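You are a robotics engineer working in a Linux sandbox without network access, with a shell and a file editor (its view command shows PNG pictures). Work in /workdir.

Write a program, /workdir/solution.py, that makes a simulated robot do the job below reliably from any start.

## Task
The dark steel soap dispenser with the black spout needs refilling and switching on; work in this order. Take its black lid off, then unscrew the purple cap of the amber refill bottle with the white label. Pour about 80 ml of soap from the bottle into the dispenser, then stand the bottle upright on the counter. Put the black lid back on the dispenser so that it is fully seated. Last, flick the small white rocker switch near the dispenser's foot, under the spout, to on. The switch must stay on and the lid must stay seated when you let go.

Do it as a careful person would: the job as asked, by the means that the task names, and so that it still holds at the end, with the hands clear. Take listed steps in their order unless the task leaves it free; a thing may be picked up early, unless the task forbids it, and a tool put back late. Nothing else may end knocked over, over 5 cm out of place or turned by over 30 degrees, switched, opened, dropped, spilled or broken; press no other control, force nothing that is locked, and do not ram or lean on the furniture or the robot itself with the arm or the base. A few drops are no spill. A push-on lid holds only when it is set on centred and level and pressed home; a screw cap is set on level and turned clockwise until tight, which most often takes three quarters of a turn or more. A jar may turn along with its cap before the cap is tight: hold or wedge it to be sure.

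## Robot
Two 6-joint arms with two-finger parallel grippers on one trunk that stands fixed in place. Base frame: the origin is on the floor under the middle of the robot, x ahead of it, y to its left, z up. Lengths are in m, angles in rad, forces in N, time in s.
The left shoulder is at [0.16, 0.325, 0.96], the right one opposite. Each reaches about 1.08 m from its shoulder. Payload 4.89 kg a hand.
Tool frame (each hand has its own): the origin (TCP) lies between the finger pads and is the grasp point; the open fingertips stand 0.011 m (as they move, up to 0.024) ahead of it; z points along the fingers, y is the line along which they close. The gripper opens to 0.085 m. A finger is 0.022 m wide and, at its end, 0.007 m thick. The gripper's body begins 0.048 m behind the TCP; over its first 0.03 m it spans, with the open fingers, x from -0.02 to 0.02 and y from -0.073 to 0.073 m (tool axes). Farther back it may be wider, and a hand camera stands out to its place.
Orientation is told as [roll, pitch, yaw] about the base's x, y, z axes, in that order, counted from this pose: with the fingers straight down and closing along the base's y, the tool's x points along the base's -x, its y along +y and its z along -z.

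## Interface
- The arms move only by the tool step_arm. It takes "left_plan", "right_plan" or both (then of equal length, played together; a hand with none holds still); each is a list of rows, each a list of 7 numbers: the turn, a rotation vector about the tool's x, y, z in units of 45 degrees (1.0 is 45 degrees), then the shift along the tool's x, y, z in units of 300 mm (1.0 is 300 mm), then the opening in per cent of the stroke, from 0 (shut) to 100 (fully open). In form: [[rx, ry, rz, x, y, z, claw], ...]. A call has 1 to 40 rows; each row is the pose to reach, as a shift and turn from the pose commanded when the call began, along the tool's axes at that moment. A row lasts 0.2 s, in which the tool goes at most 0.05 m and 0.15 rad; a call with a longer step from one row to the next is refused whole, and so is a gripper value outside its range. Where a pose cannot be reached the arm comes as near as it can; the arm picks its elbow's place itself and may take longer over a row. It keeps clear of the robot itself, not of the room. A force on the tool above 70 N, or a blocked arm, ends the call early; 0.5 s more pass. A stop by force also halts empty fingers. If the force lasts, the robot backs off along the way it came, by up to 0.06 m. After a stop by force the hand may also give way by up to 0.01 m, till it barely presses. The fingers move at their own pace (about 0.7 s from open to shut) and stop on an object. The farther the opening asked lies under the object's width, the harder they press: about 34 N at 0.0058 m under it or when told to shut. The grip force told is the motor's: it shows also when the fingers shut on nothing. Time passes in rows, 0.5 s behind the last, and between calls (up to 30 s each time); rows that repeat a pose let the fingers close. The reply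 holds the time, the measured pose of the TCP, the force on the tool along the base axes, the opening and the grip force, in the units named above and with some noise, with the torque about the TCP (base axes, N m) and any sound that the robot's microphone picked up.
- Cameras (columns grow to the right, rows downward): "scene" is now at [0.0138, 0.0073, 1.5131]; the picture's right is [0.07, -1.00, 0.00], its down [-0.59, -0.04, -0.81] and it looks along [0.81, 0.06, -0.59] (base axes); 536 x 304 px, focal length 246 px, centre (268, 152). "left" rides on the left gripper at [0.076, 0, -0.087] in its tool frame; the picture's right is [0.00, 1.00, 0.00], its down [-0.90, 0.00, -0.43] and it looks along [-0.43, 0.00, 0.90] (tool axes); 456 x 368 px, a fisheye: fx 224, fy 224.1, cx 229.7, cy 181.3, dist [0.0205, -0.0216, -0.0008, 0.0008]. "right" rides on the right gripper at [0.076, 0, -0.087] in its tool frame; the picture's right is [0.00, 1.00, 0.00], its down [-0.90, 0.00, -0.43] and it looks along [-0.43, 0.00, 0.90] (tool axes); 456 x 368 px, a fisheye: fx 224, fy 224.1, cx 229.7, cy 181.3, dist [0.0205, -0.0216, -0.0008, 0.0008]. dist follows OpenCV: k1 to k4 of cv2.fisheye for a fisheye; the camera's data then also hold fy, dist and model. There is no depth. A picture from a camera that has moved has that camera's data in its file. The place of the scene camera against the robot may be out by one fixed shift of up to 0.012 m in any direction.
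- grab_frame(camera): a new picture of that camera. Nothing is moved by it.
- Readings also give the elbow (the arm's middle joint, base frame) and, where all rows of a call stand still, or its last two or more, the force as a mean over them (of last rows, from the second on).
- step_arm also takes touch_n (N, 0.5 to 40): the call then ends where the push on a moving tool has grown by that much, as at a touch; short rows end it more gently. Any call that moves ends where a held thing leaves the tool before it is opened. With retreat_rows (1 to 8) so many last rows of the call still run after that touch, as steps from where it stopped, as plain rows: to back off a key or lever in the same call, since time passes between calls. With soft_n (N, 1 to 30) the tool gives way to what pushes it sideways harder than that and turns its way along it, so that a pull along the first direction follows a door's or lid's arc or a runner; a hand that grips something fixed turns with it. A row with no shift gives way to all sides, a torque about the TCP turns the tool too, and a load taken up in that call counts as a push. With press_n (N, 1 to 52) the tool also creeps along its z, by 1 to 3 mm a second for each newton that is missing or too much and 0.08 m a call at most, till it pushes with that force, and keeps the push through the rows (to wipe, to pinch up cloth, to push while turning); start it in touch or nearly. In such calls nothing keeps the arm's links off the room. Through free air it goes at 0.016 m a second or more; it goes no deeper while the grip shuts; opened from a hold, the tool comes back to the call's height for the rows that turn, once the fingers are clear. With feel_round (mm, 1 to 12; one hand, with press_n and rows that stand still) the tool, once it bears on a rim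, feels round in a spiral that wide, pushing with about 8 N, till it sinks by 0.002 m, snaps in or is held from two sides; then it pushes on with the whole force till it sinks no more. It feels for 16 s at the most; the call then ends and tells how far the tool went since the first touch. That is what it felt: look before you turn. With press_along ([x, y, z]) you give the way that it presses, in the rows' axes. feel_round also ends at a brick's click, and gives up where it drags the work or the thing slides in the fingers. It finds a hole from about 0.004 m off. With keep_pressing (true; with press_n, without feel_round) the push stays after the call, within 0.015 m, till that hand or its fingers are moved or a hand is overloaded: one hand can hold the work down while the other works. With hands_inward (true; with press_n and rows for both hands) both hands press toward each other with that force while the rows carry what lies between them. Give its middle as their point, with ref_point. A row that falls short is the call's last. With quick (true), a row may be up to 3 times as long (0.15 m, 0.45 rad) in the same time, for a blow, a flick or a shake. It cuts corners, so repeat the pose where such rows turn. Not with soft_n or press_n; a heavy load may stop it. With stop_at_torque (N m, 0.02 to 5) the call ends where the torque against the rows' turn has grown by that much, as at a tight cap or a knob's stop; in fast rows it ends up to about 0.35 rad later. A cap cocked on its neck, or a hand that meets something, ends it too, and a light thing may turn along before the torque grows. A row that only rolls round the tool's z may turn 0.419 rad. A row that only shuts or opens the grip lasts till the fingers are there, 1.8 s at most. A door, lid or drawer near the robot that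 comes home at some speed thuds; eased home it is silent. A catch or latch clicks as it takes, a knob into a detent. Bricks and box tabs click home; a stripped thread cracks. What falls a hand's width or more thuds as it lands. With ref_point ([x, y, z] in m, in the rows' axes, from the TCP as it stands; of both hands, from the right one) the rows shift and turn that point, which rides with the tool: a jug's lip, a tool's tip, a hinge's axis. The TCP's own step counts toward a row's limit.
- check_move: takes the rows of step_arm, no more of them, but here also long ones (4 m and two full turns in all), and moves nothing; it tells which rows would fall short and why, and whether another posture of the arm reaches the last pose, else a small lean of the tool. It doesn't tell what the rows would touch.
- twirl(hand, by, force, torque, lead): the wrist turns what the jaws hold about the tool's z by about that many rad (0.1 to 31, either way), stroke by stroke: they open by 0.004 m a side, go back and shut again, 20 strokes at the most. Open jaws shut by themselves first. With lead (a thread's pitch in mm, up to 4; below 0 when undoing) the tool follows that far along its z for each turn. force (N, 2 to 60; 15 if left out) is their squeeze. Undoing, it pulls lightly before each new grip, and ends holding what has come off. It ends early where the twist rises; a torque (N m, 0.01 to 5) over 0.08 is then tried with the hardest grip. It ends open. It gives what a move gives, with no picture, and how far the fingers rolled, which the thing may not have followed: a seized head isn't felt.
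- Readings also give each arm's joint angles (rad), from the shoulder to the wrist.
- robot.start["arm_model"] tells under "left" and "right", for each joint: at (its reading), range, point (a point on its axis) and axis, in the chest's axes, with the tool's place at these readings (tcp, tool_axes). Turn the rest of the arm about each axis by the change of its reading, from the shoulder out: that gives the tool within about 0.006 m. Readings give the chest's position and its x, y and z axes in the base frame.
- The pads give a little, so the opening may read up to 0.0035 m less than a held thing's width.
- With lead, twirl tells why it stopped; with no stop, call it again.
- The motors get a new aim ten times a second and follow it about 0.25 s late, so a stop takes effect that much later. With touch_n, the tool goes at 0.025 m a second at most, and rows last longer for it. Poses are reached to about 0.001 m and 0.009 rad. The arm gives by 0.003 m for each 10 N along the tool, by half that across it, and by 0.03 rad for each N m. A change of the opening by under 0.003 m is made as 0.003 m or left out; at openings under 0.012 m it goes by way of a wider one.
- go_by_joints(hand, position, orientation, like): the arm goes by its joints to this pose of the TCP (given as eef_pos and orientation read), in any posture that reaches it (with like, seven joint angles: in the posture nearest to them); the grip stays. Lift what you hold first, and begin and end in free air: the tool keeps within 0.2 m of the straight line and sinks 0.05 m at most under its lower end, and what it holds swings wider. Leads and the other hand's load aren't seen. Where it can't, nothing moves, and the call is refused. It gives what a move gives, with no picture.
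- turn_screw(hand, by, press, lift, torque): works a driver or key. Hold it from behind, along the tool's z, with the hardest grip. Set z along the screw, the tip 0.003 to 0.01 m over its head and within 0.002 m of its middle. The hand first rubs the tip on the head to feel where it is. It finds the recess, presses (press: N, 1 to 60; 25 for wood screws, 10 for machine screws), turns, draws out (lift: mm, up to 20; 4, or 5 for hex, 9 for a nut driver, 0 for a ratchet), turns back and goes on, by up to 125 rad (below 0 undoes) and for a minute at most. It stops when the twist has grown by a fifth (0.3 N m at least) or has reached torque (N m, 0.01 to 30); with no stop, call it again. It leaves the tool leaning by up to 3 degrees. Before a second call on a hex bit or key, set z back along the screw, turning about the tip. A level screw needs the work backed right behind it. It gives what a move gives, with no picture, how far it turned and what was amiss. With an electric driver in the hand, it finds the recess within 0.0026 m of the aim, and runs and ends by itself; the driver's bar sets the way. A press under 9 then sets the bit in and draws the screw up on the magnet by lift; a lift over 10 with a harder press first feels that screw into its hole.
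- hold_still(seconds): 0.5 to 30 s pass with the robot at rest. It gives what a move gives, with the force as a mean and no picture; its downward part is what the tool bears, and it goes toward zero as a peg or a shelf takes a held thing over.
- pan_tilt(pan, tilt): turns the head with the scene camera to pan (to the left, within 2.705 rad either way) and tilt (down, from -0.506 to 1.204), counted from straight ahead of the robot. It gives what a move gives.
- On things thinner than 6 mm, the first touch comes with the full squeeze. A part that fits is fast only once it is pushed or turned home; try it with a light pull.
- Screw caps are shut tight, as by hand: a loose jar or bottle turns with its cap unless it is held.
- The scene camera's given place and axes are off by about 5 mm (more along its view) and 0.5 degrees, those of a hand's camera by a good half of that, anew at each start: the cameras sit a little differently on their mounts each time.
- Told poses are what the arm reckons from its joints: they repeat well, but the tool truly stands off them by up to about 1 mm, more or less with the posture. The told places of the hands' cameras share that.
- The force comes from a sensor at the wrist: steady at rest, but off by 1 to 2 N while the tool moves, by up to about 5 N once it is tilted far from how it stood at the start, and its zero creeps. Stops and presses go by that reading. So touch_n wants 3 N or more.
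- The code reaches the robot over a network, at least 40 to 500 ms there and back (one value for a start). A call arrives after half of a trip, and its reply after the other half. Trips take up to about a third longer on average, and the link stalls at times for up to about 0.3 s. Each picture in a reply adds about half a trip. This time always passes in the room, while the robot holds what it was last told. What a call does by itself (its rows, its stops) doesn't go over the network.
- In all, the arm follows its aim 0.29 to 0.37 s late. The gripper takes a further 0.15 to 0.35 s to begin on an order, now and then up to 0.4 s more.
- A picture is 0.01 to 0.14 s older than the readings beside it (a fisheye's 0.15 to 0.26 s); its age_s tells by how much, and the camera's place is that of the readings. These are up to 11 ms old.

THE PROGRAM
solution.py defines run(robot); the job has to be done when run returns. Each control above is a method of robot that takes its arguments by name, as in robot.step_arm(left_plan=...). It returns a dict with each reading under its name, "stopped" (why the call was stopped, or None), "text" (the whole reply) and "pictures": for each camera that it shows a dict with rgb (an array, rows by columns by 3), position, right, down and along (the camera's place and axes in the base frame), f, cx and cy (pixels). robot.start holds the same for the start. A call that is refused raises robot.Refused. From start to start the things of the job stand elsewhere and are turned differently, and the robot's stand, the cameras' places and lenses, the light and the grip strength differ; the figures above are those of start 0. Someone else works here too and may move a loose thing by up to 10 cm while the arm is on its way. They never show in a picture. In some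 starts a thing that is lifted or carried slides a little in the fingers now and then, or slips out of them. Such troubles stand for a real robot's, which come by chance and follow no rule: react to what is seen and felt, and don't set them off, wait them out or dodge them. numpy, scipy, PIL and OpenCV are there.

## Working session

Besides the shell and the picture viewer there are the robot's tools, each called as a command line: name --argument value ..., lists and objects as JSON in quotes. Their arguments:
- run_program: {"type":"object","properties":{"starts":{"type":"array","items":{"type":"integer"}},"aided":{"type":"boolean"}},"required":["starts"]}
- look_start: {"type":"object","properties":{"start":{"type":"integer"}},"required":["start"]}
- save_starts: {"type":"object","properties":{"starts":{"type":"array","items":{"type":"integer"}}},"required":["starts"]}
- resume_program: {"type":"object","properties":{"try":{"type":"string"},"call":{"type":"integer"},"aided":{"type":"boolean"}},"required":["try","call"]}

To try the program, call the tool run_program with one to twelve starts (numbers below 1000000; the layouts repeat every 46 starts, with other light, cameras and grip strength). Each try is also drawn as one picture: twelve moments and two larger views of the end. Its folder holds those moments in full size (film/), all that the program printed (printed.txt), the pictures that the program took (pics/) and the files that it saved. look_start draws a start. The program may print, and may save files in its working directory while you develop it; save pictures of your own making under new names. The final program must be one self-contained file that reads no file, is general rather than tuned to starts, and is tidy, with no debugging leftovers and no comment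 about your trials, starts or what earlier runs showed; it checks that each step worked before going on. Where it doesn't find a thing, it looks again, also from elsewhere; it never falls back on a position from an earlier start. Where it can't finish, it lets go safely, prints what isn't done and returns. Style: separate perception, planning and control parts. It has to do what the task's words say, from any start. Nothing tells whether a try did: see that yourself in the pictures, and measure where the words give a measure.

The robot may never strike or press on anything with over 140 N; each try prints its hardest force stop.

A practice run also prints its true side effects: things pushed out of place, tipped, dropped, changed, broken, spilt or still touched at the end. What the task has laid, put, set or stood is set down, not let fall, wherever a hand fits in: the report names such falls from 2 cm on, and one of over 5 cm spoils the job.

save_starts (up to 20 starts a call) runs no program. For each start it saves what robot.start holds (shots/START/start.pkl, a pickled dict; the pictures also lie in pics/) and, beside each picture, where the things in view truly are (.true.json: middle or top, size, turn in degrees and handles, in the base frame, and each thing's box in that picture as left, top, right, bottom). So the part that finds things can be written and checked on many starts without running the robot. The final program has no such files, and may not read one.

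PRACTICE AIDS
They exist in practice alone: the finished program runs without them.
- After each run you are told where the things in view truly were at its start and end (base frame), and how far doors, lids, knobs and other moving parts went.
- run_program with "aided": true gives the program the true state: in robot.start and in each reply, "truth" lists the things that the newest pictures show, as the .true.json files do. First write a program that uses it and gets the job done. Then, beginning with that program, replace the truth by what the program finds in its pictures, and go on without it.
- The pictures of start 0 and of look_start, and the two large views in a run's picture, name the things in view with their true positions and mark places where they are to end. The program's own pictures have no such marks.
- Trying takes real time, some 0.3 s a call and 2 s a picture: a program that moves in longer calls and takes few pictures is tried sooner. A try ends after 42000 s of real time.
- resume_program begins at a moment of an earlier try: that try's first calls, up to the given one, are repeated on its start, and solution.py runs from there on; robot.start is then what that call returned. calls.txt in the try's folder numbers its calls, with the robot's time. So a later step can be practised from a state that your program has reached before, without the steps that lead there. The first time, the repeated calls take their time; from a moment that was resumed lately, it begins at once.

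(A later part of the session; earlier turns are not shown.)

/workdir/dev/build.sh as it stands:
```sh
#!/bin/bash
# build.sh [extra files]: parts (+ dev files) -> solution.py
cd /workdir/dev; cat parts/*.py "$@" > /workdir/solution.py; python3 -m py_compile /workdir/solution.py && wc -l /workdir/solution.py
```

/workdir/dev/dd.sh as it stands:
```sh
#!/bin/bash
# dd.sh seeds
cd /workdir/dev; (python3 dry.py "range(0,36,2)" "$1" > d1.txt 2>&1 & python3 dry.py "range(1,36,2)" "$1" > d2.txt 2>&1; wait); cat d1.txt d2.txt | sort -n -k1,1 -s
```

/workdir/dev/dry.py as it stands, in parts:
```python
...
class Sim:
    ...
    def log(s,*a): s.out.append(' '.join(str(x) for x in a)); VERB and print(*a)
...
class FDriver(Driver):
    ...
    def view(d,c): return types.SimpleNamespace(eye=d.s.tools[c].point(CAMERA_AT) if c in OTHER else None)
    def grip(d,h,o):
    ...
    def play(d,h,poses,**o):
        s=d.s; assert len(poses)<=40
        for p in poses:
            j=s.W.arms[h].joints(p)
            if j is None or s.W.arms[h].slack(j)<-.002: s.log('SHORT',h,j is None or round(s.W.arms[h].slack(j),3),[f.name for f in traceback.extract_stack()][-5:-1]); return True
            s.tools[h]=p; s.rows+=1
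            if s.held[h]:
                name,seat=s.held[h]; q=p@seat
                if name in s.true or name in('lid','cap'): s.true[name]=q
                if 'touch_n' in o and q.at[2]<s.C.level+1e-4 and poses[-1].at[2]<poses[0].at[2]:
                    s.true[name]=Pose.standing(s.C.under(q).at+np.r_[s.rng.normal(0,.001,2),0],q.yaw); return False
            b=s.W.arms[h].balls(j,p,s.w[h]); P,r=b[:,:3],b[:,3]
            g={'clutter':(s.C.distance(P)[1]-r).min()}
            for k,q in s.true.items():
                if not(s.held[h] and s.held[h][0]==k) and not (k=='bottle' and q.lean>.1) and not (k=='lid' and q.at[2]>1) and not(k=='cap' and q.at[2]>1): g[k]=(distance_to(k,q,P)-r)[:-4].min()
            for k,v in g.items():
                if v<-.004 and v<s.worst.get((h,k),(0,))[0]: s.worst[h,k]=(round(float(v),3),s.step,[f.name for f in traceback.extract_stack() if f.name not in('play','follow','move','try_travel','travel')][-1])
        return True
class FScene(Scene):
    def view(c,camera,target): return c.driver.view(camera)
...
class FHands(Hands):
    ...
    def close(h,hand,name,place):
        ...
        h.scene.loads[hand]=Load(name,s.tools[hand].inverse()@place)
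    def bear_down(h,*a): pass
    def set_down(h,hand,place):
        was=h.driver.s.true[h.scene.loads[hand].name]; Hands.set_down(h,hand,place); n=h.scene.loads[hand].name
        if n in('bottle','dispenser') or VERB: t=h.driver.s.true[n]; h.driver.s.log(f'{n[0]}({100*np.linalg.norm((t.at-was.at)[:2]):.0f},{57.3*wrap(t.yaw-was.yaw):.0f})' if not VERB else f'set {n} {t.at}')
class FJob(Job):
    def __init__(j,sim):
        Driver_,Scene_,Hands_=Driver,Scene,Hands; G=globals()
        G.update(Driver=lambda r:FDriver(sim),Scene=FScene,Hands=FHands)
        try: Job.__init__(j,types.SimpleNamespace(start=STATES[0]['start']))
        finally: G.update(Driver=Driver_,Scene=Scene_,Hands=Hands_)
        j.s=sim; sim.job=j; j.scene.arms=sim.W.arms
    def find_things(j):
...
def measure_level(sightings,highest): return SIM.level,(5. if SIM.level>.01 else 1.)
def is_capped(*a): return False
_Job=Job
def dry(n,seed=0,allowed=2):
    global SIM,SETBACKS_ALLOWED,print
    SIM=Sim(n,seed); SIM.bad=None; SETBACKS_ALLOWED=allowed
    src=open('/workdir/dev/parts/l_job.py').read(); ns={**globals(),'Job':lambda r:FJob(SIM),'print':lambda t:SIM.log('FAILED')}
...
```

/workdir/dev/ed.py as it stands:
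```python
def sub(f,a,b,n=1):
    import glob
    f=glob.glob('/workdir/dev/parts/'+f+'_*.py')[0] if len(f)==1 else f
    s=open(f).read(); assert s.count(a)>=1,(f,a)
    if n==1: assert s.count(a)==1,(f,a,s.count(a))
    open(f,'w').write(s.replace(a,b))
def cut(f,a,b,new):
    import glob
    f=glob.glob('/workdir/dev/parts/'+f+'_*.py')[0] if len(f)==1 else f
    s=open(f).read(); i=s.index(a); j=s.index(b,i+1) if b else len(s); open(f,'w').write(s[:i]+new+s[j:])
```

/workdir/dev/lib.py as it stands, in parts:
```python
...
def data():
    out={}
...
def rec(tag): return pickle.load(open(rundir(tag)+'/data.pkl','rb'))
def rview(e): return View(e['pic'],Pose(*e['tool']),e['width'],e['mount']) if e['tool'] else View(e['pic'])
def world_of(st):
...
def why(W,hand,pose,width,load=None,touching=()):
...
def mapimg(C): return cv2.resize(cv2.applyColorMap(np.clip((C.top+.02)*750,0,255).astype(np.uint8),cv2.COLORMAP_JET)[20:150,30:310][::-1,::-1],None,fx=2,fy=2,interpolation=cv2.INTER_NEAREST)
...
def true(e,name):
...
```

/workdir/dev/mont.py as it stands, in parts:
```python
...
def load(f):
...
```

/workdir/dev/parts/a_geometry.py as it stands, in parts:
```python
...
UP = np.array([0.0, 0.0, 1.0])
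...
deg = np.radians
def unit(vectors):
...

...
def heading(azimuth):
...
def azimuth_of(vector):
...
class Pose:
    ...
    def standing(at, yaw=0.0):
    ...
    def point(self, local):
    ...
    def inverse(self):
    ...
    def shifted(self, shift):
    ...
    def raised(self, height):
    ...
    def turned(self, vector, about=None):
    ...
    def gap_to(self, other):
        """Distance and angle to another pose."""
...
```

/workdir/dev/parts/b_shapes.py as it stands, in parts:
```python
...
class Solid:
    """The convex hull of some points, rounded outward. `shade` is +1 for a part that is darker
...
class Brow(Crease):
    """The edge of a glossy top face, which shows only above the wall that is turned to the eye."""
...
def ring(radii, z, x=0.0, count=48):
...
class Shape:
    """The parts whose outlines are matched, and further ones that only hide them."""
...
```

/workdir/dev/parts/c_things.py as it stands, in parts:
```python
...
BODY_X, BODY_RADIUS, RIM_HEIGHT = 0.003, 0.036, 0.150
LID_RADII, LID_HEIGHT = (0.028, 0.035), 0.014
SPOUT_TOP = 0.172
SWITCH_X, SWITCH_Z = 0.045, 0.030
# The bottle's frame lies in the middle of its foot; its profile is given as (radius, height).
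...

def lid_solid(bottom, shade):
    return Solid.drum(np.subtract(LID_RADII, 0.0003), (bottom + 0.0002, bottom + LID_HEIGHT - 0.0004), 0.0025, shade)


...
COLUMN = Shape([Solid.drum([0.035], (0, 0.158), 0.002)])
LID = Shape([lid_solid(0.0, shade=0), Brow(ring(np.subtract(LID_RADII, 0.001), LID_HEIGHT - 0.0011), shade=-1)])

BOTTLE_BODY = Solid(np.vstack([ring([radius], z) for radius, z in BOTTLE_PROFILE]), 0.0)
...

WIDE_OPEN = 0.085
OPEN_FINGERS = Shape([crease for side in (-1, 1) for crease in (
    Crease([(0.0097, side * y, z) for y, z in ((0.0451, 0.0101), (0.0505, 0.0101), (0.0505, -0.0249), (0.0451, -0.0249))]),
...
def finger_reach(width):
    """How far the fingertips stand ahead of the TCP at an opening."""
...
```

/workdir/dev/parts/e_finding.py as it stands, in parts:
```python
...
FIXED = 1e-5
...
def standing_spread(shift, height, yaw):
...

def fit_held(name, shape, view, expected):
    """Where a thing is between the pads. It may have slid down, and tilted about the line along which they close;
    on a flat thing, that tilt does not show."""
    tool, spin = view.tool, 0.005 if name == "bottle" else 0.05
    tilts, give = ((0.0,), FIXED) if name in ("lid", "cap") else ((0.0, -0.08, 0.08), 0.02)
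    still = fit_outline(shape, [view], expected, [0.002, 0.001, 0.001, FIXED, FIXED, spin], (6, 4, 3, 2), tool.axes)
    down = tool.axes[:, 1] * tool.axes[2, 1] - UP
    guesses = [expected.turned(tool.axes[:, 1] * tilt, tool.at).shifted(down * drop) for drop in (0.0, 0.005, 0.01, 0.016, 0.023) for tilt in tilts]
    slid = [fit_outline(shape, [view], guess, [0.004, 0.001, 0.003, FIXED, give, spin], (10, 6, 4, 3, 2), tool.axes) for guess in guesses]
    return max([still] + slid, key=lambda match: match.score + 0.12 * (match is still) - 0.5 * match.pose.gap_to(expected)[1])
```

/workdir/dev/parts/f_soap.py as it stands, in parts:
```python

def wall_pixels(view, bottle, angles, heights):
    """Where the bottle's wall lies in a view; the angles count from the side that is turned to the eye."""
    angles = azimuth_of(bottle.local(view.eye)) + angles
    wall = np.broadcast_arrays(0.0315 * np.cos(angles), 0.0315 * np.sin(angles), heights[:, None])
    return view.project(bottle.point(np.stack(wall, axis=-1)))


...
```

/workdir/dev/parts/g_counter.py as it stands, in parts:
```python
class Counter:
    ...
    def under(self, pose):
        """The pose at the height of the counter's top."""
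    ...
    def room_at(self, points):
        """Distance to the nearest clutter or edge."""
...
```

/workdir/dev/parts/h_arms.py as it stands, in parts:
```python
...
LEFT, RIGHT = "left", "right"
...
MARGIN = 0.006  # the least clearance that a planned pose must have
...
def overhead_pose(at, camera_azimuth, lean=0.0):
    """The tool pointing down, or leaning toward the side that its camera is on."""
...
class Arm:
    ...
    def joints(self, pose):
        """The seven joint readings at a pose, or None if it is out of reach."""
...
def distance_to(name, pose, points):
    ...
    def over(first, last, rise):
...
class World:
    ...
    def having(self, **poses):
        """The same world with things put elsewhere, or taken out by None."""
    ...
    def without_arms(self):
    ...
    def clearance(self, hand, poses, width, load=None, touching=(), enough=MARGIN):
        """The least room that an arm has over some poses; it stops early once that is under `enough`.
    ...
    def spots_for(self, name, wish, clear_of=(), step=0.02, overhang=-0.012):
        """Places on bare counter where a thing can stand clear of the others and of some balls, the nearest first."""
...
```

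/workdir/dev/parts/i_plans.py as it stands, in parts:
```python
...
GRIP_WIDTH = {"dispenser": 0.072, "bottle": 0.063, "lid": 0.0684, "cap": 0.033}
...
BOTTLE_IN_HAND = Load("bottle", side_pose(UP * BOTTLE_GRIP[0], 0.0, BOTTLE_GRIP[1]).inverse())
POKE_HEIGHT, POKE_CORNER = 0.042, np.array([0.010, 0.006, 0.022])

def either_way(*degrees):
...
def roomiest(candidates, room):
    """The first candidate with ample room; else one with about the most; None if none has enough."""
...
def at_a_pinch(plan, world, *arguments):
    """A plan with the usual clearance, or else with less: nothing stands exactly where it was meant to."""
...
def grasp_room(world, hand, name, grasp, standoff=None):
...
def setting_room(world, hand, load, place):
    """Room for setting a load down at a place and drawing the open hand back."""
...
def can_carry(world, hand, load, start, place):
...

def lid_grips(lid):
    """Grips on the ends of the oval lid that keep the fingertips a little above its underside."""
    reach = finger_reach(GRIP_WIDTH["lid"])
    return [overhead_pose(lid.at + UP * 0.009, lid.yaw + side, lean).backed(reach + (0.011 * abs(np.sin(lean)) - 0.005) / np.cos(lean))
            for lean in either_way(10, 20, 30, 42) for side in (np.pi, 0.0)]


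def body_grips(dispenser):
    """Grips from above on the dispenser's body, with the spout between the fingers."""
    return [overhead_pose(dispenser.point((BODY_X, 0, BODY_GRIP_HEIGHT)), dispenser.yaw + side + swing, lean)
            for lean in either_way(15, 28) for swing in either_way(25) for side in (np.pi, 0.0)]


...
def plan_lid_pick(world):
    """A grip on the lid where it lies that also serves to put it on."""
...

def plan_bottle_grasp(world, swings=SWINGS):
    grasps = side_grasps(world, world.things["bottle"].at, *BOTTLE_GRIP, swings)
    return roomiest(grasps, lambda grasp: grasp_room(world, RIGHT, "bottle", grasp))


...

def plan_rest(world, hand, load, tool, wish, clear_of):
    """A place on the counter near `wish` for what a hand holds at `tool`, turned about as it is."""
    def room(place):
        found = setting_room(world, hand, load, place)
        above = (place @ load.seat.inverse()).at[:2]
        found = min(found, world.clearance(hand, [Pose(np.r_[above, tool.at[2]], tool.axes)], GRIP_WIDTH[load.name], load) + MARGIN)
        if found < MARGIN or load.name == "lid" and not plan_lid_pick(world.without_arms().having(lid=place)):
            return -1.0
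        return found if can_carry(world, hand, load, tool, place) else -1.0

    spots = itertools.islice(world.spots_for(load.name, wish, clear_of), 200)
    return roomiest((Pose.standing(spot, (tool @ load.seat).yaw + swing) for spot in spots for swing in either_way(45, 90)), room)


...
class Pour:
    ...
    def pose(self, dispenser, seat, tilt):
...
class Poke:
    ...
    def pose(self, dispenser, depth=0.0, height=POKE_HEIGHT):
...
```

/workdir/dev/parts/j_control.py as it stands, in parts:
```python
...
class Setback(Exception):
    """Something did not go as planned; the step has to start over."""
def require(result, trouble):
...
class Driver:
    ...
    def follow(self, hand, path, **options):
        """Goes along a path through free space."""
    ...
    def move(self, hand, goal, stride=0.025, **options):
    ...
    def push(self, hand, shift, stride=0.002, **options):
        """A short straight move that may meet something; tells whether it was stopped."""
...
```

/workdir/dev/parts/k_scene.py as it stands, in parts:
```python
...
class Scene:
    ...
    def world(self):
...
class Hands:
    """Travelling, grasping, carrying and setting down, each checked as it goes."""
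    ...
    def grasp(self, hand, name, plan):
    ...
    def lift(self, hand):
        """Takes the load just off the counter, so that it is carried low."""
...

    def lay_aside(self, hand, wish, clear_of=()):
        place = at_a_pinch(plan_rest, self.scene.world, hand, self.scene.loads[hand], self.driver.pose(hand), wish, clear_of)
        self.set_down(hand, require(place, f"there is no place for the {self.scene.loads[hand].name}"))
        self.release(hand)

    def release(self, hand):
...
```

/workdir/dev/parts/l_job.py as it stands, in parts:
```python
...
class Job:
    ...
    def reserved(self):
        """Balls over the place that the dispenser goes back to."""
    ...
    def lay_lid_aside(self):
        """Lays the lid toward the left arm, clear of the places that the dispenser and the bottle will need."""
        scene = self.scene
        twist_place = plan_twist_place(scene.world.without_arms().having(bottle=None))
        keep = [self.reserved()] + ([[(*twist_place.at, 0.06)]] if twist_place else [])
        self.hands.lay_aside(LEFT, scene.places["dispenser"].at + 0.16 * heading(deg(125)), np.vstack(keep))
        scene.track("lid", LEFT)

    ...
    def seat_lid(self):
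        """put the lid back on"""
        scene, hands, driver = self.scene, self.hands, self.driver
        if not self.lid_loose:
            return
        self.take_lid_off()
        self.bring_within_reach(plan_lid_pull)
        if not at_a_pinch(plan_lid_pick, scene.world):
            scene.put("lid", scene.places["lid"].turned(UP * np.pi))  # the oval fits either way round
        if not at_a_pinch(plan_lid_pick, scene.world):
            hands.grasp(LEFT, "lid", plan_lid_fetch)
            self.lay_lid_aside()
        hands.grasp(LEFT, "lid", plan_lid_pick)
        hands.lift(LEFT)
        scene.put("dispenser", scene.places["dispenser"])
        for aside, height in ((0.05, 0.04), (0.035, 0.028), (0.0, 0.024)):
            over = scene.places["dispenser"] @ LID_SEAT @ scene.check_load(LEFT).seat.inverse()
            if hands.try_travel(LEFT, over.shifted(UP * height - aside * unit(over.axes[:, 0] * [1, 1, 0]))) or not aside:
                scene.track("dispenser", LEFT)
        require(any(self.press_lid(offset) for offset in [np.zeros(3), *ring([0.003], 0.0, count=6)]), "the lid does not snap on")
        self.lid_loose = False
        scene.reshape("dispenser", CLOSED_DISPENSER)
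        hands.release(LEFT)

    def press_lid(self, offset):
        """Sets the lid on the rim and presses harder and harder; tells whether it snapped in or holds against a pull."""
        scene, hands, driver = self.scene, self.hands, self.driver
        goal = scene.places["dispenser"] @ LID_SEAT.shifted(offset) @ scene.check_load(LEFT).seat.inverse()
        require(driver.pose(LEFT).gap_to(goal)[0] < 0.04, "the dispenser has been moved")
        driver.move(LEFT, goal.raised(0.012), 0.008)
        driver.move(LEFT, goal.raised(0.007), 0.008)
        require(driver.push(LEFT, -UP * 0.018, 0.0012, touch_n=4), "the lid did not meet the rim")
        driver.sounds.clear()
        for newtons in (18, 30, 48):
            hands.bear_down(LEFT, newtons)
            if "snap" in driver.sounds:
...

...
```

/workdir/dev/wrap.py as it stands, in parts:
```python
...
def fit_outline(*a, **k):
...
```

```bash
cd /workdir/dev; cat > x.py <<'E'
exec(open('ed.py').read())
cut('b','def lid_solid','SPOUT = ','''def lid_solid(bottom, shade, upside_down=False):
    return Solid(np.vstack([ring(np.subtract(LID_RADII, inset), bottom + (LID_HEIGHT - z if upside_down else z))
                            for inset, z in LID_PROFILE]), 0.0, shade)


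''')
sub('b','LID_RADII, LID_HEIGHT = (0.028, 0.035), 0.014\n','LID_RADII, LID_HEIGHT = (0.028, 0.035), 0.014\nLID_PROFILE = ((0.0, 0.0), (0.0005, 0.0115), (0.0025, 0.0138))  # (inset, height)\n')
sub('b',"Brow(ring(np.subtract(LID_RADII, 0.001), LID_HEIGHT - 0.0011), shade=-1)])\n","Brow(ring(np.subtract(LID_RADII, 0.0013), 0.0113), shade=-1)])\nUPTURNED_LID = Shape([lid_solid(0.0, shade=0, upside_down=True), Brow(ring(LID_RADII, LID_HEIGHT), shade=-1)])\n")
E
python3 x.py; python3 x3.py; cat > x.py <<'E'
exec(open('lib.py').read())
for f in sorted(glob.glob('/workdir/runs/02[4569]_*/data.pkl')):
    R=pickle.load(open(f,'rb')); groups=[[]]
    for e in R['views']:
        for t in e.get('tags',[]):
            if t[0]=='track' and t[1]=='lid' and e['step']=='seat_lid': groups[-1].append((rview(e),Pose(t[2],t[3]),true(e,'lid')))
            if t[0]=='load' and groups[-1]: groups.append([])
    for g in filter(None,groups):
        vs=[v for v,*_ in g[-3:]]; sp=standing_spread(.004,.001,.1); T=g[-1][2]
        a,b=(fit_outline(s,vs,g[-1][1],sp,(4,3,2,2)) for s in (LID,UPTURNED_LID))
        print(f.split('/')[-2][4:],round(a.score,2),round(b.score-a.score,2),(1000*(a.pose.at-T.at)).round(1),end=' | ')
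E
python3 x.py
```

```text
142
0.0002 0 0 med [0.71 0.   0.   0.48] 90 [1.26 2.95 3.02 0.58] max [ 1.6   6.89 11.06  0.67]
0.0002 0.004 0 med [0.73 1.37 1.04 0.47] 90 [1.34 3.8  3.2  0.57] max [ 1.95  5.64 10.81  0.66]
0.0002 0.007 0 med [0.66 0.97 0.94 0.46] 90 [1.26 2.34 9.66 0.6 ] max [ 2.24  7.   12.67  0.73]
0.0002 -0.006 0.2 med [0.71 1.26 1.09 0.46] 90 [1.24 3.86 9.97 0.56] max [ 2.32  9.8  11.59  0.69]
0.0004 0 0 med [0.7  0.   0.   0.46] 90 [1.1  3.34 1.79 0.59] max [1.76 7.33 9.85 0.72]
0.0004 0.004 0 med [0.61 1.21 0.9  0.43] 90 [1.11 3.9  2.61 0.53] max [ 1.73 12.3  10.55  0.61]
0.0004 0.007 0 med [0.54 1.27 0.86 0.45] 90 [1.02 2.74 2.49 0.55] max [ 1.6   3.9  12.49  0.67]
0.0004 -0.006 0.2 med [0.65 1.2  0.91 0.42] 90 [1.16 3.49 9.93 0.56] max [ 1.96  7.66 11.46  0.69]Traceback (most recent call last):
  File "/workdir/dev/x.py", line 2, in <module>
    cut('b','def lid_solid','SPOUT = ','''def lid_solid(bottom, shade, upside_down=False):
    ~~~^^^^^^^^^^^^^^^^^^^^^^^^^^^^^^^^^^^^^^^^^^^^^^^^^^^^^^^^^^^^^^^^^^^^^^^^^^^^^^^^^^^
        return Solid(np.vstack([ring(np.subtract(LID_RADII, inset), bottom + (LID_HEIGHT - z if upside_down else z))
        ^^^^^^^^^^^^^^^^^^^^^^^^^^^^^^^^^^^^^^^^^^^^^^^^^^^^^^^^^^^^^^^^^^^^^^^^^^^^^^^^^^^^^^^^^^^^^^^^^^^^^^^^^^^^
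    ...<2 lines>...
    
    
    ''')
    ^^^^
  File "<string>", line 10, in cut
ValueError: substring not found
Traceback (most recent call last):
  File "/workdir/dev/x.py", line 10, in <module>
    a,b=(fit_outline(s,vs,g[-1][1],sp,(4,3,2,2)) for s in (LID,UPTURNED_LID))
                                                               ^^^^^^^^^^^^
NameError: name 'UPTURNED_LID' is not defined
```

```bash
cd /workdir/dev; cp x.py x4.py; cat > x.py <<'E'
exec(open('ed.py').read())
cut('c','def lid_solid','SPOUT = ','''def lid_solid(bottom, shade, upside_down=False):
    return Solid(np.vstack([ring(np.subtract(LID_RADII, inset), bottom + (LID_HEIGHT - z if upside_down else z))
                            for inset, z in LID_PROFILE]), 0.0, shade)


''')
sub('c','LID_RADII, LID_HEIGHT = (0.028, 0.035), 0.014\n','LID_RADII, LID_HEIGHT = (0.028, 0.035), 0.014\nLID_PROFILE = ((0.0, 0.0), (0.0005, 0.0115), (0.0025, 0.0138))  # (inset, height)\n')
sub('c',"Brow(ring(np.subtract(LID_RADII, 0.001), LID_HEIGHT - 0.0011), shade=-1)])\n","Brow(ring(np.subtract(LID_RADII, 0.0013), 0.0113), shade=-1)])\nUPTURNED_LID = Shape([lid_solid(0.0, shade=0, upside_down=True), Brow(ring(LID_RADII, LID_HEIGHT), shade=-1)])\n")
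E
python3 x.py && python3 x3.py && python3 x4.py
```

```text
142
0.0002 0 0 med [0.71 0.   0.   0.4 ] 90 [1.24 2.11 0.59 0.55] max [1.6  6.33 9.91 0.67]
0.0002 0.004 0 med [0.67 0.96 0.86 0.41] 90 [1.31 4.   3.1  0.55] max [ 1.99  5.05 10.72  0.72]
0.0002 0.007 0 med [0.63 0.93 0.95 0.4 ] 90 [1.23 2.28 9.16 0.53] max [ 2.31  4.14 11.26  0.62]
0.0002 -0.006 0.2 med [0.65 0.81 1.21 0.4 ] 90 [1.22 2.82 9.21 0.53] max [ 2.33  6.89 11.46  0.64]
0.0004 0 0 med [0.7  0.   0.   0.38] 90 [1.16 1.95 0.93 0.5 ] max [1.76 6.66 9.7  0.69]
0.0004 0.004 0 med [0.47 0.73 0.78 0.36] 90 [1.02 3.68 2.18 0.48] max [ 1.54  4.12 10.56  0.63]
0.0004 0.007 0 med [0.47 0.83 0.79 0.36] 90 [0.82 2.07 2.22 0.5 ] max [1.79 7.   8.09 0.62]
0.0004 -0.006 0.2 med [0.42 0.79 0.99 0.36] 90 [1.13 2.79 2.82 0.52] max [ 1.82  7.01 11.46  0.63]
start0 0.59 -0.1 [-0.5  0.8 -0.9] | start13 0.69 -0.21 [-0.4  0.8  0.1] | start8 0.63 -0.11 [-0.8 -1.   0.2] | start1 0.7 -0.09 [-0.1  0.4 -1.5] | start10 0.69 -0.16 [-0.2 -0.4  0.3] | start2 0.76 -0.15 [ 0.5  0.6 -0.5] | start5 0.67 -0.17 [-0.7  1.1  0.7] | start9 0.72 -0.2 [-1.1 -0.8  0.2] | start11 0.77 -0.24 [-0.1  0.3 -0.6] | start12 0.64 -0.13 [ 0.8  0.6 -1. ] | start14 0.65 -0.09 [-0.   0.3  0.4] | start4 0.73 -0.18 [-0.8 -1.   0.6] | start6 0.74 -0.11 [0.5 0.3 1. ] | start7 0.76 -0.2 [-0.8 -0.1  0.3] | start11 0.56 0.18 [-0.   0.4  1.2] | start11 0.52 0.17 [-0.5 -0.2  2. ] | start11 0.53 0.19 [-0.4  0.4 -0.4] | start12 0.63 -0.05 [ 0.   0.2 -0.8] | start15 0.66 -0.16 [-0.2  1.2 -0.7] | start26 0.66 -0.09 [ 1.9  0.2 -1. ] | start27 0.71 -0.2 [0.5 0.2 0.6] | start28 0.71 -0.14 [-0.1  0.2 -0.1] | start3 0.68 -0.15 [-0.2  0.3 -0.1] | start4 0.76 -0.25 [-0.7  0.2 -1.2] | 
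```

```bash
cd /workdir/dev; cat > x.py <<'E'
exec(open('ed.py').read())
cut('e','\ndef fit_held','def wall_pixels','''def is_upturned(views, lid):
    """Whether the lid shows the sharp edge of its underside rather than the rounded one of its top."""
    upright, upturned = (fit_outline(shape, views, lid, standing_spread(0.004, 0.001, 0.1), (4, 3, 2, 2))
                         for shape in (LID, UPTURNED_LID))
    return upturned.score > upright.score + 0.05


def fit_held_tall(shape, view, expected, spin):
    """Where a tall thing is between the pads. It may have slid down, and tilted about the line along which they close."""
    tool = view.tool
    still = fit_outline(shape, [view], expected, [0.002, 0.001, 0.001, FIXED, FIXED, spin], (6, 4, 3, 2), tool.axes)
    down = tool.axes[:, 1] * tool.axes[2, 1] - UP
    guesses = [expected.turned(tool.axes[:, 1] * tilt, tool.at).shifted(down * drop)
               for drop in (0.0, 0.005, 0.01, 0.016, 0.023) for tilt in (0.0, -0.08, 0.08)]
    slid = [fit_outline(shape, [view], guess, [0.004, 0.001, 0.003, FIXED, 0.02, spin], (10, 6, 4, 3, 2), tool.axes)
            for guess in guesses]
    return max([still] + slid, key=lambda match: match.score + 0.12 * (match is still) - 0.5 * match.pose.gap_to(expected)[1])


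def fit_held_flat(shape, view, expected):
    """Where a flat thing is between the pads. It is taken to be where it was grasped, unless it has clearly slid or turned."""
    axis = expected.axes[:, 2]
    still = fit_outline(shape, [view], expected, standing_spread(0.0004, 0.0007, 0.02), (4, 3, 2), expected.axes)
    guesses = [expected.shifted(axis * rise).turned(axis * spin)
               for rise in (-0.008, -0.004, 0.0, 0.004, 0.008) for spin in (-0.2, 0.0, 0.2)]
    slid = [fit_outline(shape, [view], guess, standing_spread(0.0004, 0.002, 0.05), (6, 4, 3, 2), expected.axes)
            for guess in guesses]
    still.pose = expected
    return max([still] + slid, key=lambda match: match.score + 0.1 * (match is still) - 0.4 * match.pose.gap_to(expected)[1])


def fit_held(name, shape, view, expected):
    if name in ("lid", "cap"):
        return fit_held_flat(shape, view, expected)
    return fit_held_tall(shape, view, expected, 0.005 if name == "bottle" else 0.05)


''')
cut('i','def lid_grips','def body_grips','''def lid_grips(lid, leans=either_way(10, 20, 30, 42)):
    """Grips on the ends of the oval lid, with the lower corners of the fingertips a little above its underside.
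    The more the tool leans, the nearer those come to the lid's middle."""
    grips = []
    for lean, side in itertools.product(leans, (np.pi, 0.0)):
        way = -1 if lean < 0 else 1
        corner = lid.at + UP * 0.003 + way * heading(lid.yaw + side) * (0.015 * abs(lean) - FINGER_HALF_WIDTH)
        from_corner = np.array([way * FINGER_HALF_WIDTH, 0.0, -finger_reach(GRIP_WIDTH["lid"])])
        grips.append(overhead_pose(corner, lid.yaw + side, lean) @ Pose(from_corner))
    return grips


''')
sub('c','WIDE_OPEN = 0.085\n','WIDE_OPEN, FINGER_HALF_WIDTH = 0.085, 0.011\n')
sub('i','def plan_bottle_grasp','''def plan_overturning_grip(world):
    grips = lid_grips(world.things["lid"], OVERTURNING_LEANS[:1])
    return roomiest(grips, lambda grip: grasp_room(world, LEFT, "lid", grip))


def plan_overturning(world, load, tool):
    """A place where the lid stands on its edge and leans so far that it tips onto its other face once it is let go."""
    def on_edge(spot, swing):
        lid = overhead_pose(spot, azimuth_of(tool.axes[:, 0]) + swing, OVERTURNING_LEANS[1]) @ load.seat
        return lid.shifted(spot - min(lid.point(ring(LID_RADII, LID_HEIGHT)), key=lambda point: point[2]))

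    def room(place):
        found = setting_room(world, LEFT, load, place)
        return found if found >= MARGIN and can_carry(world, LEFT, load, tool, place) else -1.0

    spots = itertools.islice(world.spots_for("lid", tool.at, step=0.03, overhang=-0.03), 120)
    return roomiest((on_edge(spot, swing) for spot in spots for swing in either_way(30, 60, 90, 120, 150)), room)


def plan_bottle_grasp''')
sub('i','POKE_HEIGHT, POKE_CORNER =','OVERTURNING_LEANS = deg([-42, 72])  # of the tool, in taking an upturned lid up and in setting it down\nPOKE_HEIGHT, POKE_CORNER =')
sub('i','def plan_rest(world, hand, load, tool, wish, clear_of):\n    """A place on the counter near `wish` for what a hand holds at `tool`, turned about as it is."""','def plan_rest(world, hand, load, tool, wish, clear_of, suits):\n    """A place on the counter near `wish` for what a hand holds at `tool`, which suits what follows."""')
sub('i','if found < MARGIN or load.name == "lid" and not plan_lid_pick(world.without_arms().having(lid=place)):','if found < MARGIN or not suits(world.without_arms().having(**{load.name: place})):')
sub('k','''    def lay_aside(self, hand, wish, clear_of=()):
        place = at_a_pinch(plan_rest, self.scene.world, hand, self.scene.loads[hand], self.driver.pose(hand), wish, clear_of)
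''','''    def lay_aside(self, hand, wish, clear_of=(), suits=lambda world: True):
        place = at_a_pinch(plan_rest, self.scene.world, hand, self.scene.loads[hand], self.driver.pose(hand), wish, clear_of, suits)
''')
sub('l','heading(deg(125)), np.vstack(keep))','heading(deg(125)), np.vstack(keep), plan_lid_pick)')
sub('l','''        hands.grasp(LEFT, "lid", plan_lid_pick)
''','''        hands.grasp(LEFT, "lid", plan_lid_pick)
        if is_upturned(scene.seen_in["lid"], scene.places["lid"]):
            self.turn_lid_over()
            raise Setback("the lid lay upside down")
''')
sub('l','((0.05, 0.04), (0.035, 0.028), (0.0, 0.024))','((0.05, 0.045), (0.035, 0.035), (0.0, 0.03))')
sub('l','gap_to(goal)[0] < 0.04','gap_to(goal)[0] < 0.05')
sub('l','''goal.raised(0.012), 0.008)
        driver.move(LEFT, goal.raised(0.007), 0.008)
        require(driver.push(LEFT, -UP * 0.018,''','''goal.raised(0.015), 0.008)
        driver.move(LEFT, goal.raised(0.01), 0.008)
        require(driver.push(LEFT, -UP * 0.022,''')
sub('l','    def press_lid(self, offset):','''    def turn_lid_over(self):
        """Takes the held lid anew from a slant, rolls it past its upright, and lets it tip over on the counter."""
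        scene, hands, driver = self.scene, self.hands, self.driver
        hands.lay_aside(LEFT, scene.places["lid"].at, self.reserved(), plan_overturning_grip)
        hands.grasp(LEFT, "lid", plan_overturning_grip)
        load = hands.lift(LEFT)
        driver.move(LEFT, driver.pose(LEFT).raised(LID_RADII[0]), 0.01)
        place = at_a_pinch(plan_overturning, scene.world, load, driver.pose(LEFT))
        hands.set_down(LEFT, require(place, "there is no room to turn the lid over"))
        hands.release(LEFT)

    def press_lid(self, offset):''')
# dry-run mock: an upturned lid on request
sub('dry.py','def is_capped(*a): return False','''def is_capped(*a): return False
def is_upturned(*a):
    first=not hasattr(SIM,'turned'); SIM.turned=True
    if first and os.environ.get('FLIP'): SIM.log('NUDGE-flip'); return True
    return False''')
sub('dry.py',"if 'touch_n' in o and q.at[2]<s.C.level+1e-4 and","if 'touch_n' in o and (q.at[2] if q.lean<1 else q.point(ring(LID_RADII,LID_HEIGHT))[:,2].min())<s.C.level+1e-4 and")
E
python3 x.py && Q=300 ./dd.sh "[0]"; echo FLIP; time FLIP=1 Q=400 ./dd.sh "[0]"
```

```text
FLIP
26 0 867  d(0,45) |unsc d(3,-1) b(38,27) 10s |pour b(32,-29) |seat |swit poke65 |put_ d(3,-44) Traceback (most recent call last):
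  File "/workdir/dev/x.py", line 2, in <module>
    cut('e','\ndef fit_held','def wall_pixels','''def is_upturned(views, lid):
    ~~~^^^^^^^^^^^^^^^^^^^^^^^^^^^^^^^^^^^^^^^^^^^^^^^^^^^^^^^^^^^^^^^^^^^^^^^
        """Whether the lid shows the sharp edge of its underside rather than the rounded one of its top."""
        ^^^^^^^^^^^^^^^^^^^^^^^^^^^^^^^^^^^^^^^^^^^^^^^^^^^^^^^^^^^^^^^^^^^^^^^^^^^^^^^^^^^^^^^^^^^^^^^^^^^
    ...<34 lines>...
    
    
    ''')
    ^^^^
  File "<string>", line 10, in cut
ValueError: substring not found

real	0m43.996s
user	1m15.384s
sys	0m0.503s
```

```bash
cd /workdir/dev; grep -n "def fit_held\|def wall_pixels" parts/*.py; sed -i "s/cut('e','\\\\ndef fit_held','def wall_pixels',/cut('e','\\\\ndef fit_held',None,/" x.py; sed -n 2p x.py; python3 x.py && tail -5 parts/e_*.py && head -3 parts/f_*.py && Q=300 ./dd.sh "[0]" && echo FLIP && time FLIP=1 Q=400 ./dd.sh "[0]"
```

```text
parts/e_finding.py:159:def fit_held(name, shape, view, expected):
parts/f_soap.py:3:def wall_pixels(view, bottle, angles, heights):
cut('e','\ndef fit_held',None,'''def is_upturned(views, lid):
    if name in ("lid", "cap"):
        return fit_held_flat(shape, view, expected)
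    return fit_held_tall(shape, view, expected, 0.005 if name == "bottle" else 0.05)




def wall_pixels(view, bottle, angles, heights):
26 0 865  d(0,45) |unsc d(3,-1) b(38,27) 10s |pour b(32,-29) |seat |swit poke65 |put_ d(3,-44) 
FLIP
Still running in the background as job /tmp/bash_jobs.1000/3ca9f25dab9f (pid 8046).
```

```bash
cd /workdir/dev; kill -- -$(cat /tmp/bash_jobs.1000/3ca9f25dab9f/pid); cat d1.txt d2.txt | cut -c1-300; cat > x.py <<'E'
import os; os.environ['FLIP']='1'
import sys; sys.argv=sys.argv[:1]
exec(open('dry.py').read())
class Stop(BaseException): pass
G={}
def plan_overturning(world,load,tool): G.update(w=world,l=load,t=tool); raise Stop
for n in (0,1):
    try: dry(n)
    except Stop: pass
    W,load,tool=G['w'],G['l'],G['t']; print(tool.at,tool.axes[:,2],load.seat.at,W.arms[LEFT].joints(tool).round(2))
    spot=next(W.spots_for('lid',tool.at,step=.03,overhang=-.03))
    for sw in either_way(30,60,90,120,150):
        lid=overhead_pose(spot,azimuth_of(tool.axes[:,0])+sw,OVERTURNING_LEANS[1])@load.seat
        p=lid.shifted(spot-min(lid.point(ring(LID_RADII,LID_HEIGHT)),key=lambda q:q[2])); g=p@load.seat.inverse(); j=W.arms[LEFT].joints(g)
        print(round(57.3*sw),round(setting_room(W,LEFT,load,p),3),None if j is None else j.round(2),why(W,LEFT,g,.085))
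E
timeout 200 python3 x.py
```

```text
5 0 791  d(7,0) |unsc b(9,5) |pour b(20,-13) |seat NUDGE-flip SETBACK the lid lay upside down ['g'] |seat SETBACK no room to reach the lid ['grasp', 'approach'] |seat SETBACK no room to reach the lid ['grasp', 'approach'] FAILED AWAY [0.07 0.01] 
17 0 712  |unsc b(36,27) |pour b(44,-36) |seat NUDGE-flip SETBACK the lid lay upside down ['g'] |seat SETBACK no room to reach the lid ['grasp', 'approach'] |seat SETBACK no room to reach the lid ['grasp', 'approach'] FAILED 
[0.7197 0.2723 0.9335] [ 0.4381 -0.5057 -0.7431] [ 0.013  -0.      0.0182] [-0.2   0.41  0.    1.95  2.77  0.95 -0.92]
0 -1.0 None unreachable
30 -1.0 None unreachable
-30 -0.047 [ 0.33  1.14  0.    0.64  0.78  2.54 -0.5 ] {'slack': -0.005, 'top': (0.014, 23), 'clutter': (0.086, 18), 'dispenser': (-0.047, 15), 'cap': (0.004, 23), 'bottle': (0.262, 18), 'other': (0.425, 12)}
60 -1.0 None unreachable
-60 -0.033 [ 0.38  0.83  0.    1.46  2.16  2.82 -1.43] {'slack': -0.033, 'top': (0.014, 23), 'clutter': (0.169, 35), 'dispenser': (0.037, 21), 'cap': (0.009, 30), 'bottle': (0.329, 18), 'other': (0.406, 18)}
90 -1.0 None unreachable
-90 -0.004 [ 0.33  0.88  0.    1.75  3.62  2.53 -2.66] {'slack': -0.004, 'top': (0.015, 35), 'clutter': (0.145, 35), 'dispenser': (0.086, 28), 'cap': (0.03, 34), 'bottle': (0.461, 17), 'other': (0.469, 18)}
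120 -0.047 [-0.29  0.97  0.    0.97  0.87  0.69  0.41] {'slack': 0.048, 'top': (0.014, 23), 'clutter': (-0.047, 14), 'dispenser': (0.174, 35), 'cap': (0.068, 35), 'bottle': (0.565, 35), 'other': (0.741, 35)}
-120 0.001 [ 0.13  0.81  0.    2.    4.06  1.88 -3.04] {'slack': 0.001, 'top': (0.015, 35), 'clutter': (0.119, 35), 'dispenser': (0.128, 30), 'cap': (0.049, 34), 'bottle': (0.513, 30), 'other': (0.594, 18)}
150 0.006 [-0.36  0.67  0.    1.67  1.86  0.36  1.07] {'slack': 0.015, 'top': (0.014, 23), 'clutter': (0.006, 21), 'dispenser': (0.199, 35), 'cap': (0.093, 35), 'bottle': (0.59, 35), 'other': (0.723, 34)}
-150 0.004 [-0.15  0.79  0.    2.09  4.1   1.11  2.98] {'slack': 0.004, 'top': (0.015, 35), 'clutter': (0.094, 31), 'dispenser': (0.151, 34), 'cap': (0.075, 34), 'bottle': (0.542, 34), 'other': (0.665, 28)}
[0.8173 0.2196 0.9315] [ 0.512  -0.4308 -0.7431] [ 0.013  -0.      0.0182] [-0.06  0.61  0.    1.66  2.85  1.09 -0.61]
0 -1.0 None unreachable
30 -1.0 None unreachable
-30 -1.0 None unreachable
60 -1.0 None unreachable
-60 -0.044 [ 0.4   1.09  0.    0.81  1.3   2.76 -0.94] {'slack': -0.026, 'top': (0.014, 23), 'clutter': (0.126, 28), 'dispenser': (-0.044, 22), 'cap': (0.044, 22), 'bottle': (0.031, 18), 'other': (0.385, 12)}
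90 -1.0 None unreachable
-90 -0.021 [ 0.39  1.    0.    1.38  3.13  2.71 -2.37] {'slack': -0.021, 'top': (-0.003, 6), 'clutter': (0.141, 35), 'dispenser': (-0.016, 28), 'cap': (0.01, 22), 'bottle': (0.117, 18), 'other': (0.401, 18)}
120 -0.047 [-0.23  1.01  0.    0.92  1.05  0.5   0.63] {'slack': 0.029, 'top': (0.014, 23), 'clutter': (-0.047, 11), 'dispenser': (0.112, 35), 'cap': (0.155, 34), 'bottle': (0.361, 34), 'other': (0.709, 34)}
-120 0.007 [ 0.27  0.93  0.    1.67  3.79  2.16 -2.92] {'slack': 0.007, 'top': (0.014, 23), 'clutter': (0.116, 35), 'dispenser': (0.02, 30), 'cap': (0.048, 22), 'bottle': (0.242, 28), 'other': (0.5, 18)}
150 -0.014 [-0.25  0.83  0.    1.62  2.74  0.33  1.87] {'slack': 0.012, 'top': (0.014, 23), 'clutter': (-0.014, 20), 'dispenser': (0.102, 34), 'cap': (0.129, 34), 'bottle': (0.335, 34), 'other': (0.685, 34)}
-150 -0.002 [0.04 0.87 0.   1.85 3.97 1.45 3.1 ] {'slack': -0.002, 'top': (0.014, 23), 'clutter': (0.088, 31), 'dispenser': (0.051, 34), 'cap': (0.071, 28), 'bottle': (0.281, 30), 'other': (0.619, 28)}
```

```bash
cd /workdir/dev; cat > x.py <<'E'
exec(open('ed.py').read())
cut('i','def plan_overturning_grip','def plan_bottle_grasp','''def overturning_path(grip):
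    """From a low grip up and over the top, until the lid hangs past its upright."""
    return [grip.raised(0.025).turned(grip.axes[:, 1] * angle) for angle in np.linspace(0, -OVERTURNING_ROLL, 20)]


def plan_overturning(world):
    """A low grip with which the lid can be rolled onto its edge, so far that it tips onto its other face."""
    def room(grip):
        path, empty = overturning_path(grip), world.having(lid=None)
        return min(grasp_room(world, LEFT, "lid", grip), grasp_room(empty, LEFT, "lid", path[-1].raised(-0.017)),
                   empty.clearance(LEFT, path, GRIP_WIDTH["lid"]))

    lid = world.things["lid"]
    return roomiest(lid_grips(lid, [OVERTURNING_LEAN]), room) if world.counter.room_at(lid.at) > 0.06 else None


''')
cut('i','OVERTURNING_LEANS =','POKE_HEIGHT,','OVERTURNING_LEAN, OVERTURNING_ROLL = deg(68), deg(112)\n')
cut('l','    def turn_lid_over','    def press_lid','''    def turn_lid_over(self):
        """Takes the held lid anew from low down, stands it on its edge past the upright, and lets it tip over."""
        hands, driver = self.hands, self.driver
        hands.lay_aside(LEFT, self.scene.places["lid"].at, self.reserved(), plan_overturning)
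        hands.grasp(LEFT, "lid", plan_overturning)
        driver.follow(LEFT, overturning_path(driver.pose(LEFT)))
        driver.push(LEFT, -UP * 0.022, 0.0012, touch_n=3.5)
        hands.release(LEFT)

''')
sub('dry.py',"s.true[name]=Pose.standing(s.C.under(q).at+","s.true[name]=Pose.standing(s.C.under(q).at+(q.lean>1)*.025*unit(q.axes[:,2]*[1,1,0])+")
E
python3 x.py; time FLIP=1 Q=400 timeout 500 ./dd.sh "[0]"; cat d1.txt d2.txt | wc -l
```

```text
0
real	1m56.243s
user	3m49.098s
sys	0m0.600s
```

```bash
cd /workdir/dev; echo "resume_at('029_start11','seat_lid')" > X.py; ./build.sh wrap.py resume.py X.py
```

```text
2259 /workdir/solution.py
```

resume_program --try "029_start11" --call 135 --aided true

```text
start 11: the program ran to its end; ended at 538 s after 124 calls; force stops 0; side effects: none; picture: runs/030_start11/film.png
truly, at the start (base frame, m): sensor soap dispenser middle [0.794, 0.13, 0.961], turned -84.0 degrees; soap refill bottle middle [0.845, -0.215, 0.974], turned -154.0 degrees; counter top [1.03, -0.33, 0.875], turned -180.0 degrees
truly, at the end (base frame, m): 
truly, parts that move: care chest top drawer slides from 0 (shut) to 360 (open) mm: 0 at the start, 0 to 0 on the way, 0 at the end; makeup chest top drawer slides from 0 (shut) to 360 (open) mm: 0 at the start, 0 to 0 on the way, 0 at the end; care chest middle drawer slides from 0 (shut) to 360 (open) mm: 0 at the start, 0 to 0 on the way, 0 at the end; makeup chest middle drawer slides from 0 (shut) to 360 (open) mm: 0 at the start, 0 to 0 on the way, 0 at the end; roller set lid turns from 0 (shut) to 100 (open) degrees: -0 at the start, -0 to -0 on the way, -0 at the end; dispenser switch turns from -9 (shut) to 9 (open) degrees: -9 at the start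, -9 to -9 on the way, -9 at the end; flosser dial turns from 0 (shut) to 160 (open) degrees: 0 at the start, 0 to 0 on the way, 0 at the end
Stopped: there is no place for the lid. Not done: put the lid back on; flick the switch on; leave the dispenser where it stood, with the hands clear.
```

```bash
cd /workdir/dev; cut -c1-170 ../runs/030_start11/log.txt | head -60
```

```text
[0 0] == seat_lid
[2 314] track lid left v0 s 0.57 sh 1.00 err [0.1, 0.3, -0.3] yaw -0.3 lean 0.0 
[4 317] track lid left v1 s 0.55 sh 1.00 err [0.3, 0.2, -0.3] yaw 0.5 lean 0.0 
[6 320] track lid left v2 s 0.52 sh 1.00 err [0.2, 0.2, -0.3] yaw 0.2 lean 0.0 
[8 325] close left lid 0.0697 z [0.0, -0.0, -1.0] x [0.58, -0.82, 0.0] F [0.0, 0.2, 0.6]
[8 325] SETBACK there is no place for the lid  ['seat_lid', 'turn_lid_over', 'lay_aside']
[20 355] find dispenser True s 0.63 err [-1.0, -0.4, -0.3] yaw 0.4 lean 0.0
[23 355] find bottle True s 0.89 err [1.7, -1.6, -0.3] yaw  lean 0.0
[29 366] find lid True s 0.72 err [1.4, -1.3, -0.3] yaw -0.1 lean 0.0
[35 373] find cap True s 0.92 err [0.7, -1.1, -0.3] yaw  lean 0.0
[35 373] recovered
[35 373] == seat_lid
[37 378] track lid left v18 s 0.63 sh 1.00 err [-0.2, -0.1, -0.3] yaw -179.7 lean 0.0 
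[39 381] track lid left v19 s 0.50 sh 1.00 err [-0.3, -0.4, -0.3] yaw -179.8 lean 0.0 
[41 384] track lid left v20 s 0.53 sh 1.00 err [-0.5, -0.4, -0.3] yaw -179.6 lean 0.0 
[43 387] track lid left v21 s 0.54 sh 1.00 err [-0.9, -0.4, -0.3] yaw -179.7 lean 0.0 
[45 392] close left lid 0.0697 z [-0.1, 0.14, -0.98] x [0.57, -0.8, -0.18] F [0.4, 0.2, 3.5]
[45 392] SETBACK there is no place for the lid  ['seat_lid', 'turn_lid_over', 'lay_aside']
[57 421] find dispenser True s 0.62 err [-0.7, -0.5, -0.3] yaw 0.2 lean 0.0
[60 421] find bottle True s 0.89 err [1.5, -1.6, -0.3] yaw  lean 0.0
[66 432] find lid True s 0.71 err [1.3, -0.4, -0.3] yaw -0.4 lean 0.0
[72 439] find cap True s 0.90 err [0.8, -1.4, -0.3] yaw  lean 0.0
[72 439] recovered
[72 439] == seat_lid
[74 444] track lid left v37 s 0.63 sh 1.00 err [-0.4, 0.8, -0.3] yaw -179.7 lean 0.0 
[78 446] about lid left v38 0.49 -> 0.49 [-1.0, 0.0, 1.0]
[78 446] track lid left v40 s 0.78 sh 1.00 err [-0.3, 0.5, -0.3] yaw -179.9 lean 0.0 
[80 452] track lid left v41 s 0.52 sh 1.00 err [-0.5, 0.5, -0.3] yaw -179.8 lean 0.0 
[82 455] track lid left v42 s 0.53 sh 1.00 err [-1.0, 0.5, -0.3] yaw -180.0 lean 0.0 
[84 459] close left lid 0.0697 z [-0.1, 0.14, -0.98] x [0.57, -0.8, -0.17] F [0.2, 0.6, 4.0]
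[84 459] SETBACK there is no place for the lid  ['seat_lid', 'turn_lid_over', 'lay_aside']
[96 488] find dispenser True s 0.59 err [-1.0, -0.3, -0.3] yaw 0.4 lean 0.0
[99 488] find bottle True s 0.90 err [1.8, -1.3, -0.3] yaw  lean 0.0
[105 498] find lid True s 0.71 err [2.3, -0.4, -0.3] yaw 0.3 lean 0.0
[111 506] find cap True s 0.89 err [0.6, -1.5, -0.3] yaw  lean 0.0
[111 506] recovered
[111 506] == seat_lid
[113 511] track lid left v58 s 0.63 sh 1.00 err [0.1, 0.4, -0.3] yaw -179.4 lean 0.0 
[115 513] track lid left v59 s 0.50 sh 1.00 err [0.1, 0.1, -0.3] yaw -179.3 lean 0.0 
[117 517] track lid left v60 s 0.53 sh 1.00 err [0.0, 0.3, -0.3] yaw -179.3 lean 0.0 
[119 520] track lid left v61 s 0.55 sh 1.00 err [0.0, -0.3, -0.3] yaw -176.8 lean 0.0 
[121 524] close left lid 0.0697 z [-0.11, 0.14, -0.98] x [0.61, -0.78, -0.18] F [0.8, 0.1, 0.8]
[121 524] SETBACK there is no place for the lid  ['seat_lid', 'turn_lid_over', 'lay_aside']
```

```bash
cd /workdir/dev; cat > x.py <<'E'
exec(open('ed.py').read())
sub('k','''        place = at_a_pinch(plan_rest, self.scene.world, hand, self.scene.loads[hand], self.driver.pose(hand), wish, clear_of, suits)
        self.set_down(hand, require(place, f"there is no place for the {self.scene.loads[hand].name}"))
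''','''        load = self.lift(hand)
        place = at_a_pinch(plan_rest, self.scene.world, hand, load, self.driver.pose(hand), wish, clear_of, suits)
        self.set_down(hand, require(place, f"there is no place for the {load.name}"))
''')
sub('dry.py','''    def bear_down(h,*a): pass
''','''    def bear_down(h,*a): pass
    def lay_aside(h,hand,*a,**k):
        s=h.driver.s
        if os.environ.get('DROP') and not hasattr(s,'dropped') and h.scene.loads[hand].name=='lid':
            s.dropped=True; d=s.true['dispenser']
            while True:
                p=Pose.standing(d.at+s.rng.uniform(.08,.28)*heading(deg(s.rng.uniform(20,230))),s.rng.uniform(0,7))
                if s.C.room_at(p.at)>.03 and all(distance_to(k,q,p.at[None])[0]>.036 for k,q in s.true.items() if k!='lid'): break
            s.true['lid']=p; s.held[hand]=None; s.w[hand]=0; s.log('NUDGE-drop',p.at[:2].round(2),round(float(s.C.room_at(p.at)),3)); raise Setback('dropped')
        Hands.lay_aside(h,hand,*a,**k)
''')
E
python3 x.py; cat > x.py <<'E'
exec(open('lib.py').read())
R=rec('030_start11'); st=[s for n,name,s in R['states'] if name=='setback'][0]
W,tools,loads=world_of(st); lid=W.things['lid']; tool=tools[LEFT].raised(.008); W=W.having(lid=None)
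print({k:v.at for k,v in W.things.items()})
for i,spot in enumerate(itertools.islice(W.spots_for('lid',lid.at),600)):
    ok=[round(57.3*sw) for sw in either_way(45,90) if plan_overturning(W.without_arms().having(lid=Pose.standing(spot,lid.yaw+sw)))]
    if ok: print(i,spot[:2].round(2),ok,end='; ')
cv2.imwrite('/workdir/v/m.png',mapimg(W.counter))
E
python3 x.py | cut -c1-1500
```

```text
{'dispenser': array([0.8315, 0.133 , 0.8747]), 'cap': array([0.7361, 0.2295, 0.8747]), 'bottle': array([ 0.8685, -0.1969,  0.8747])}
```

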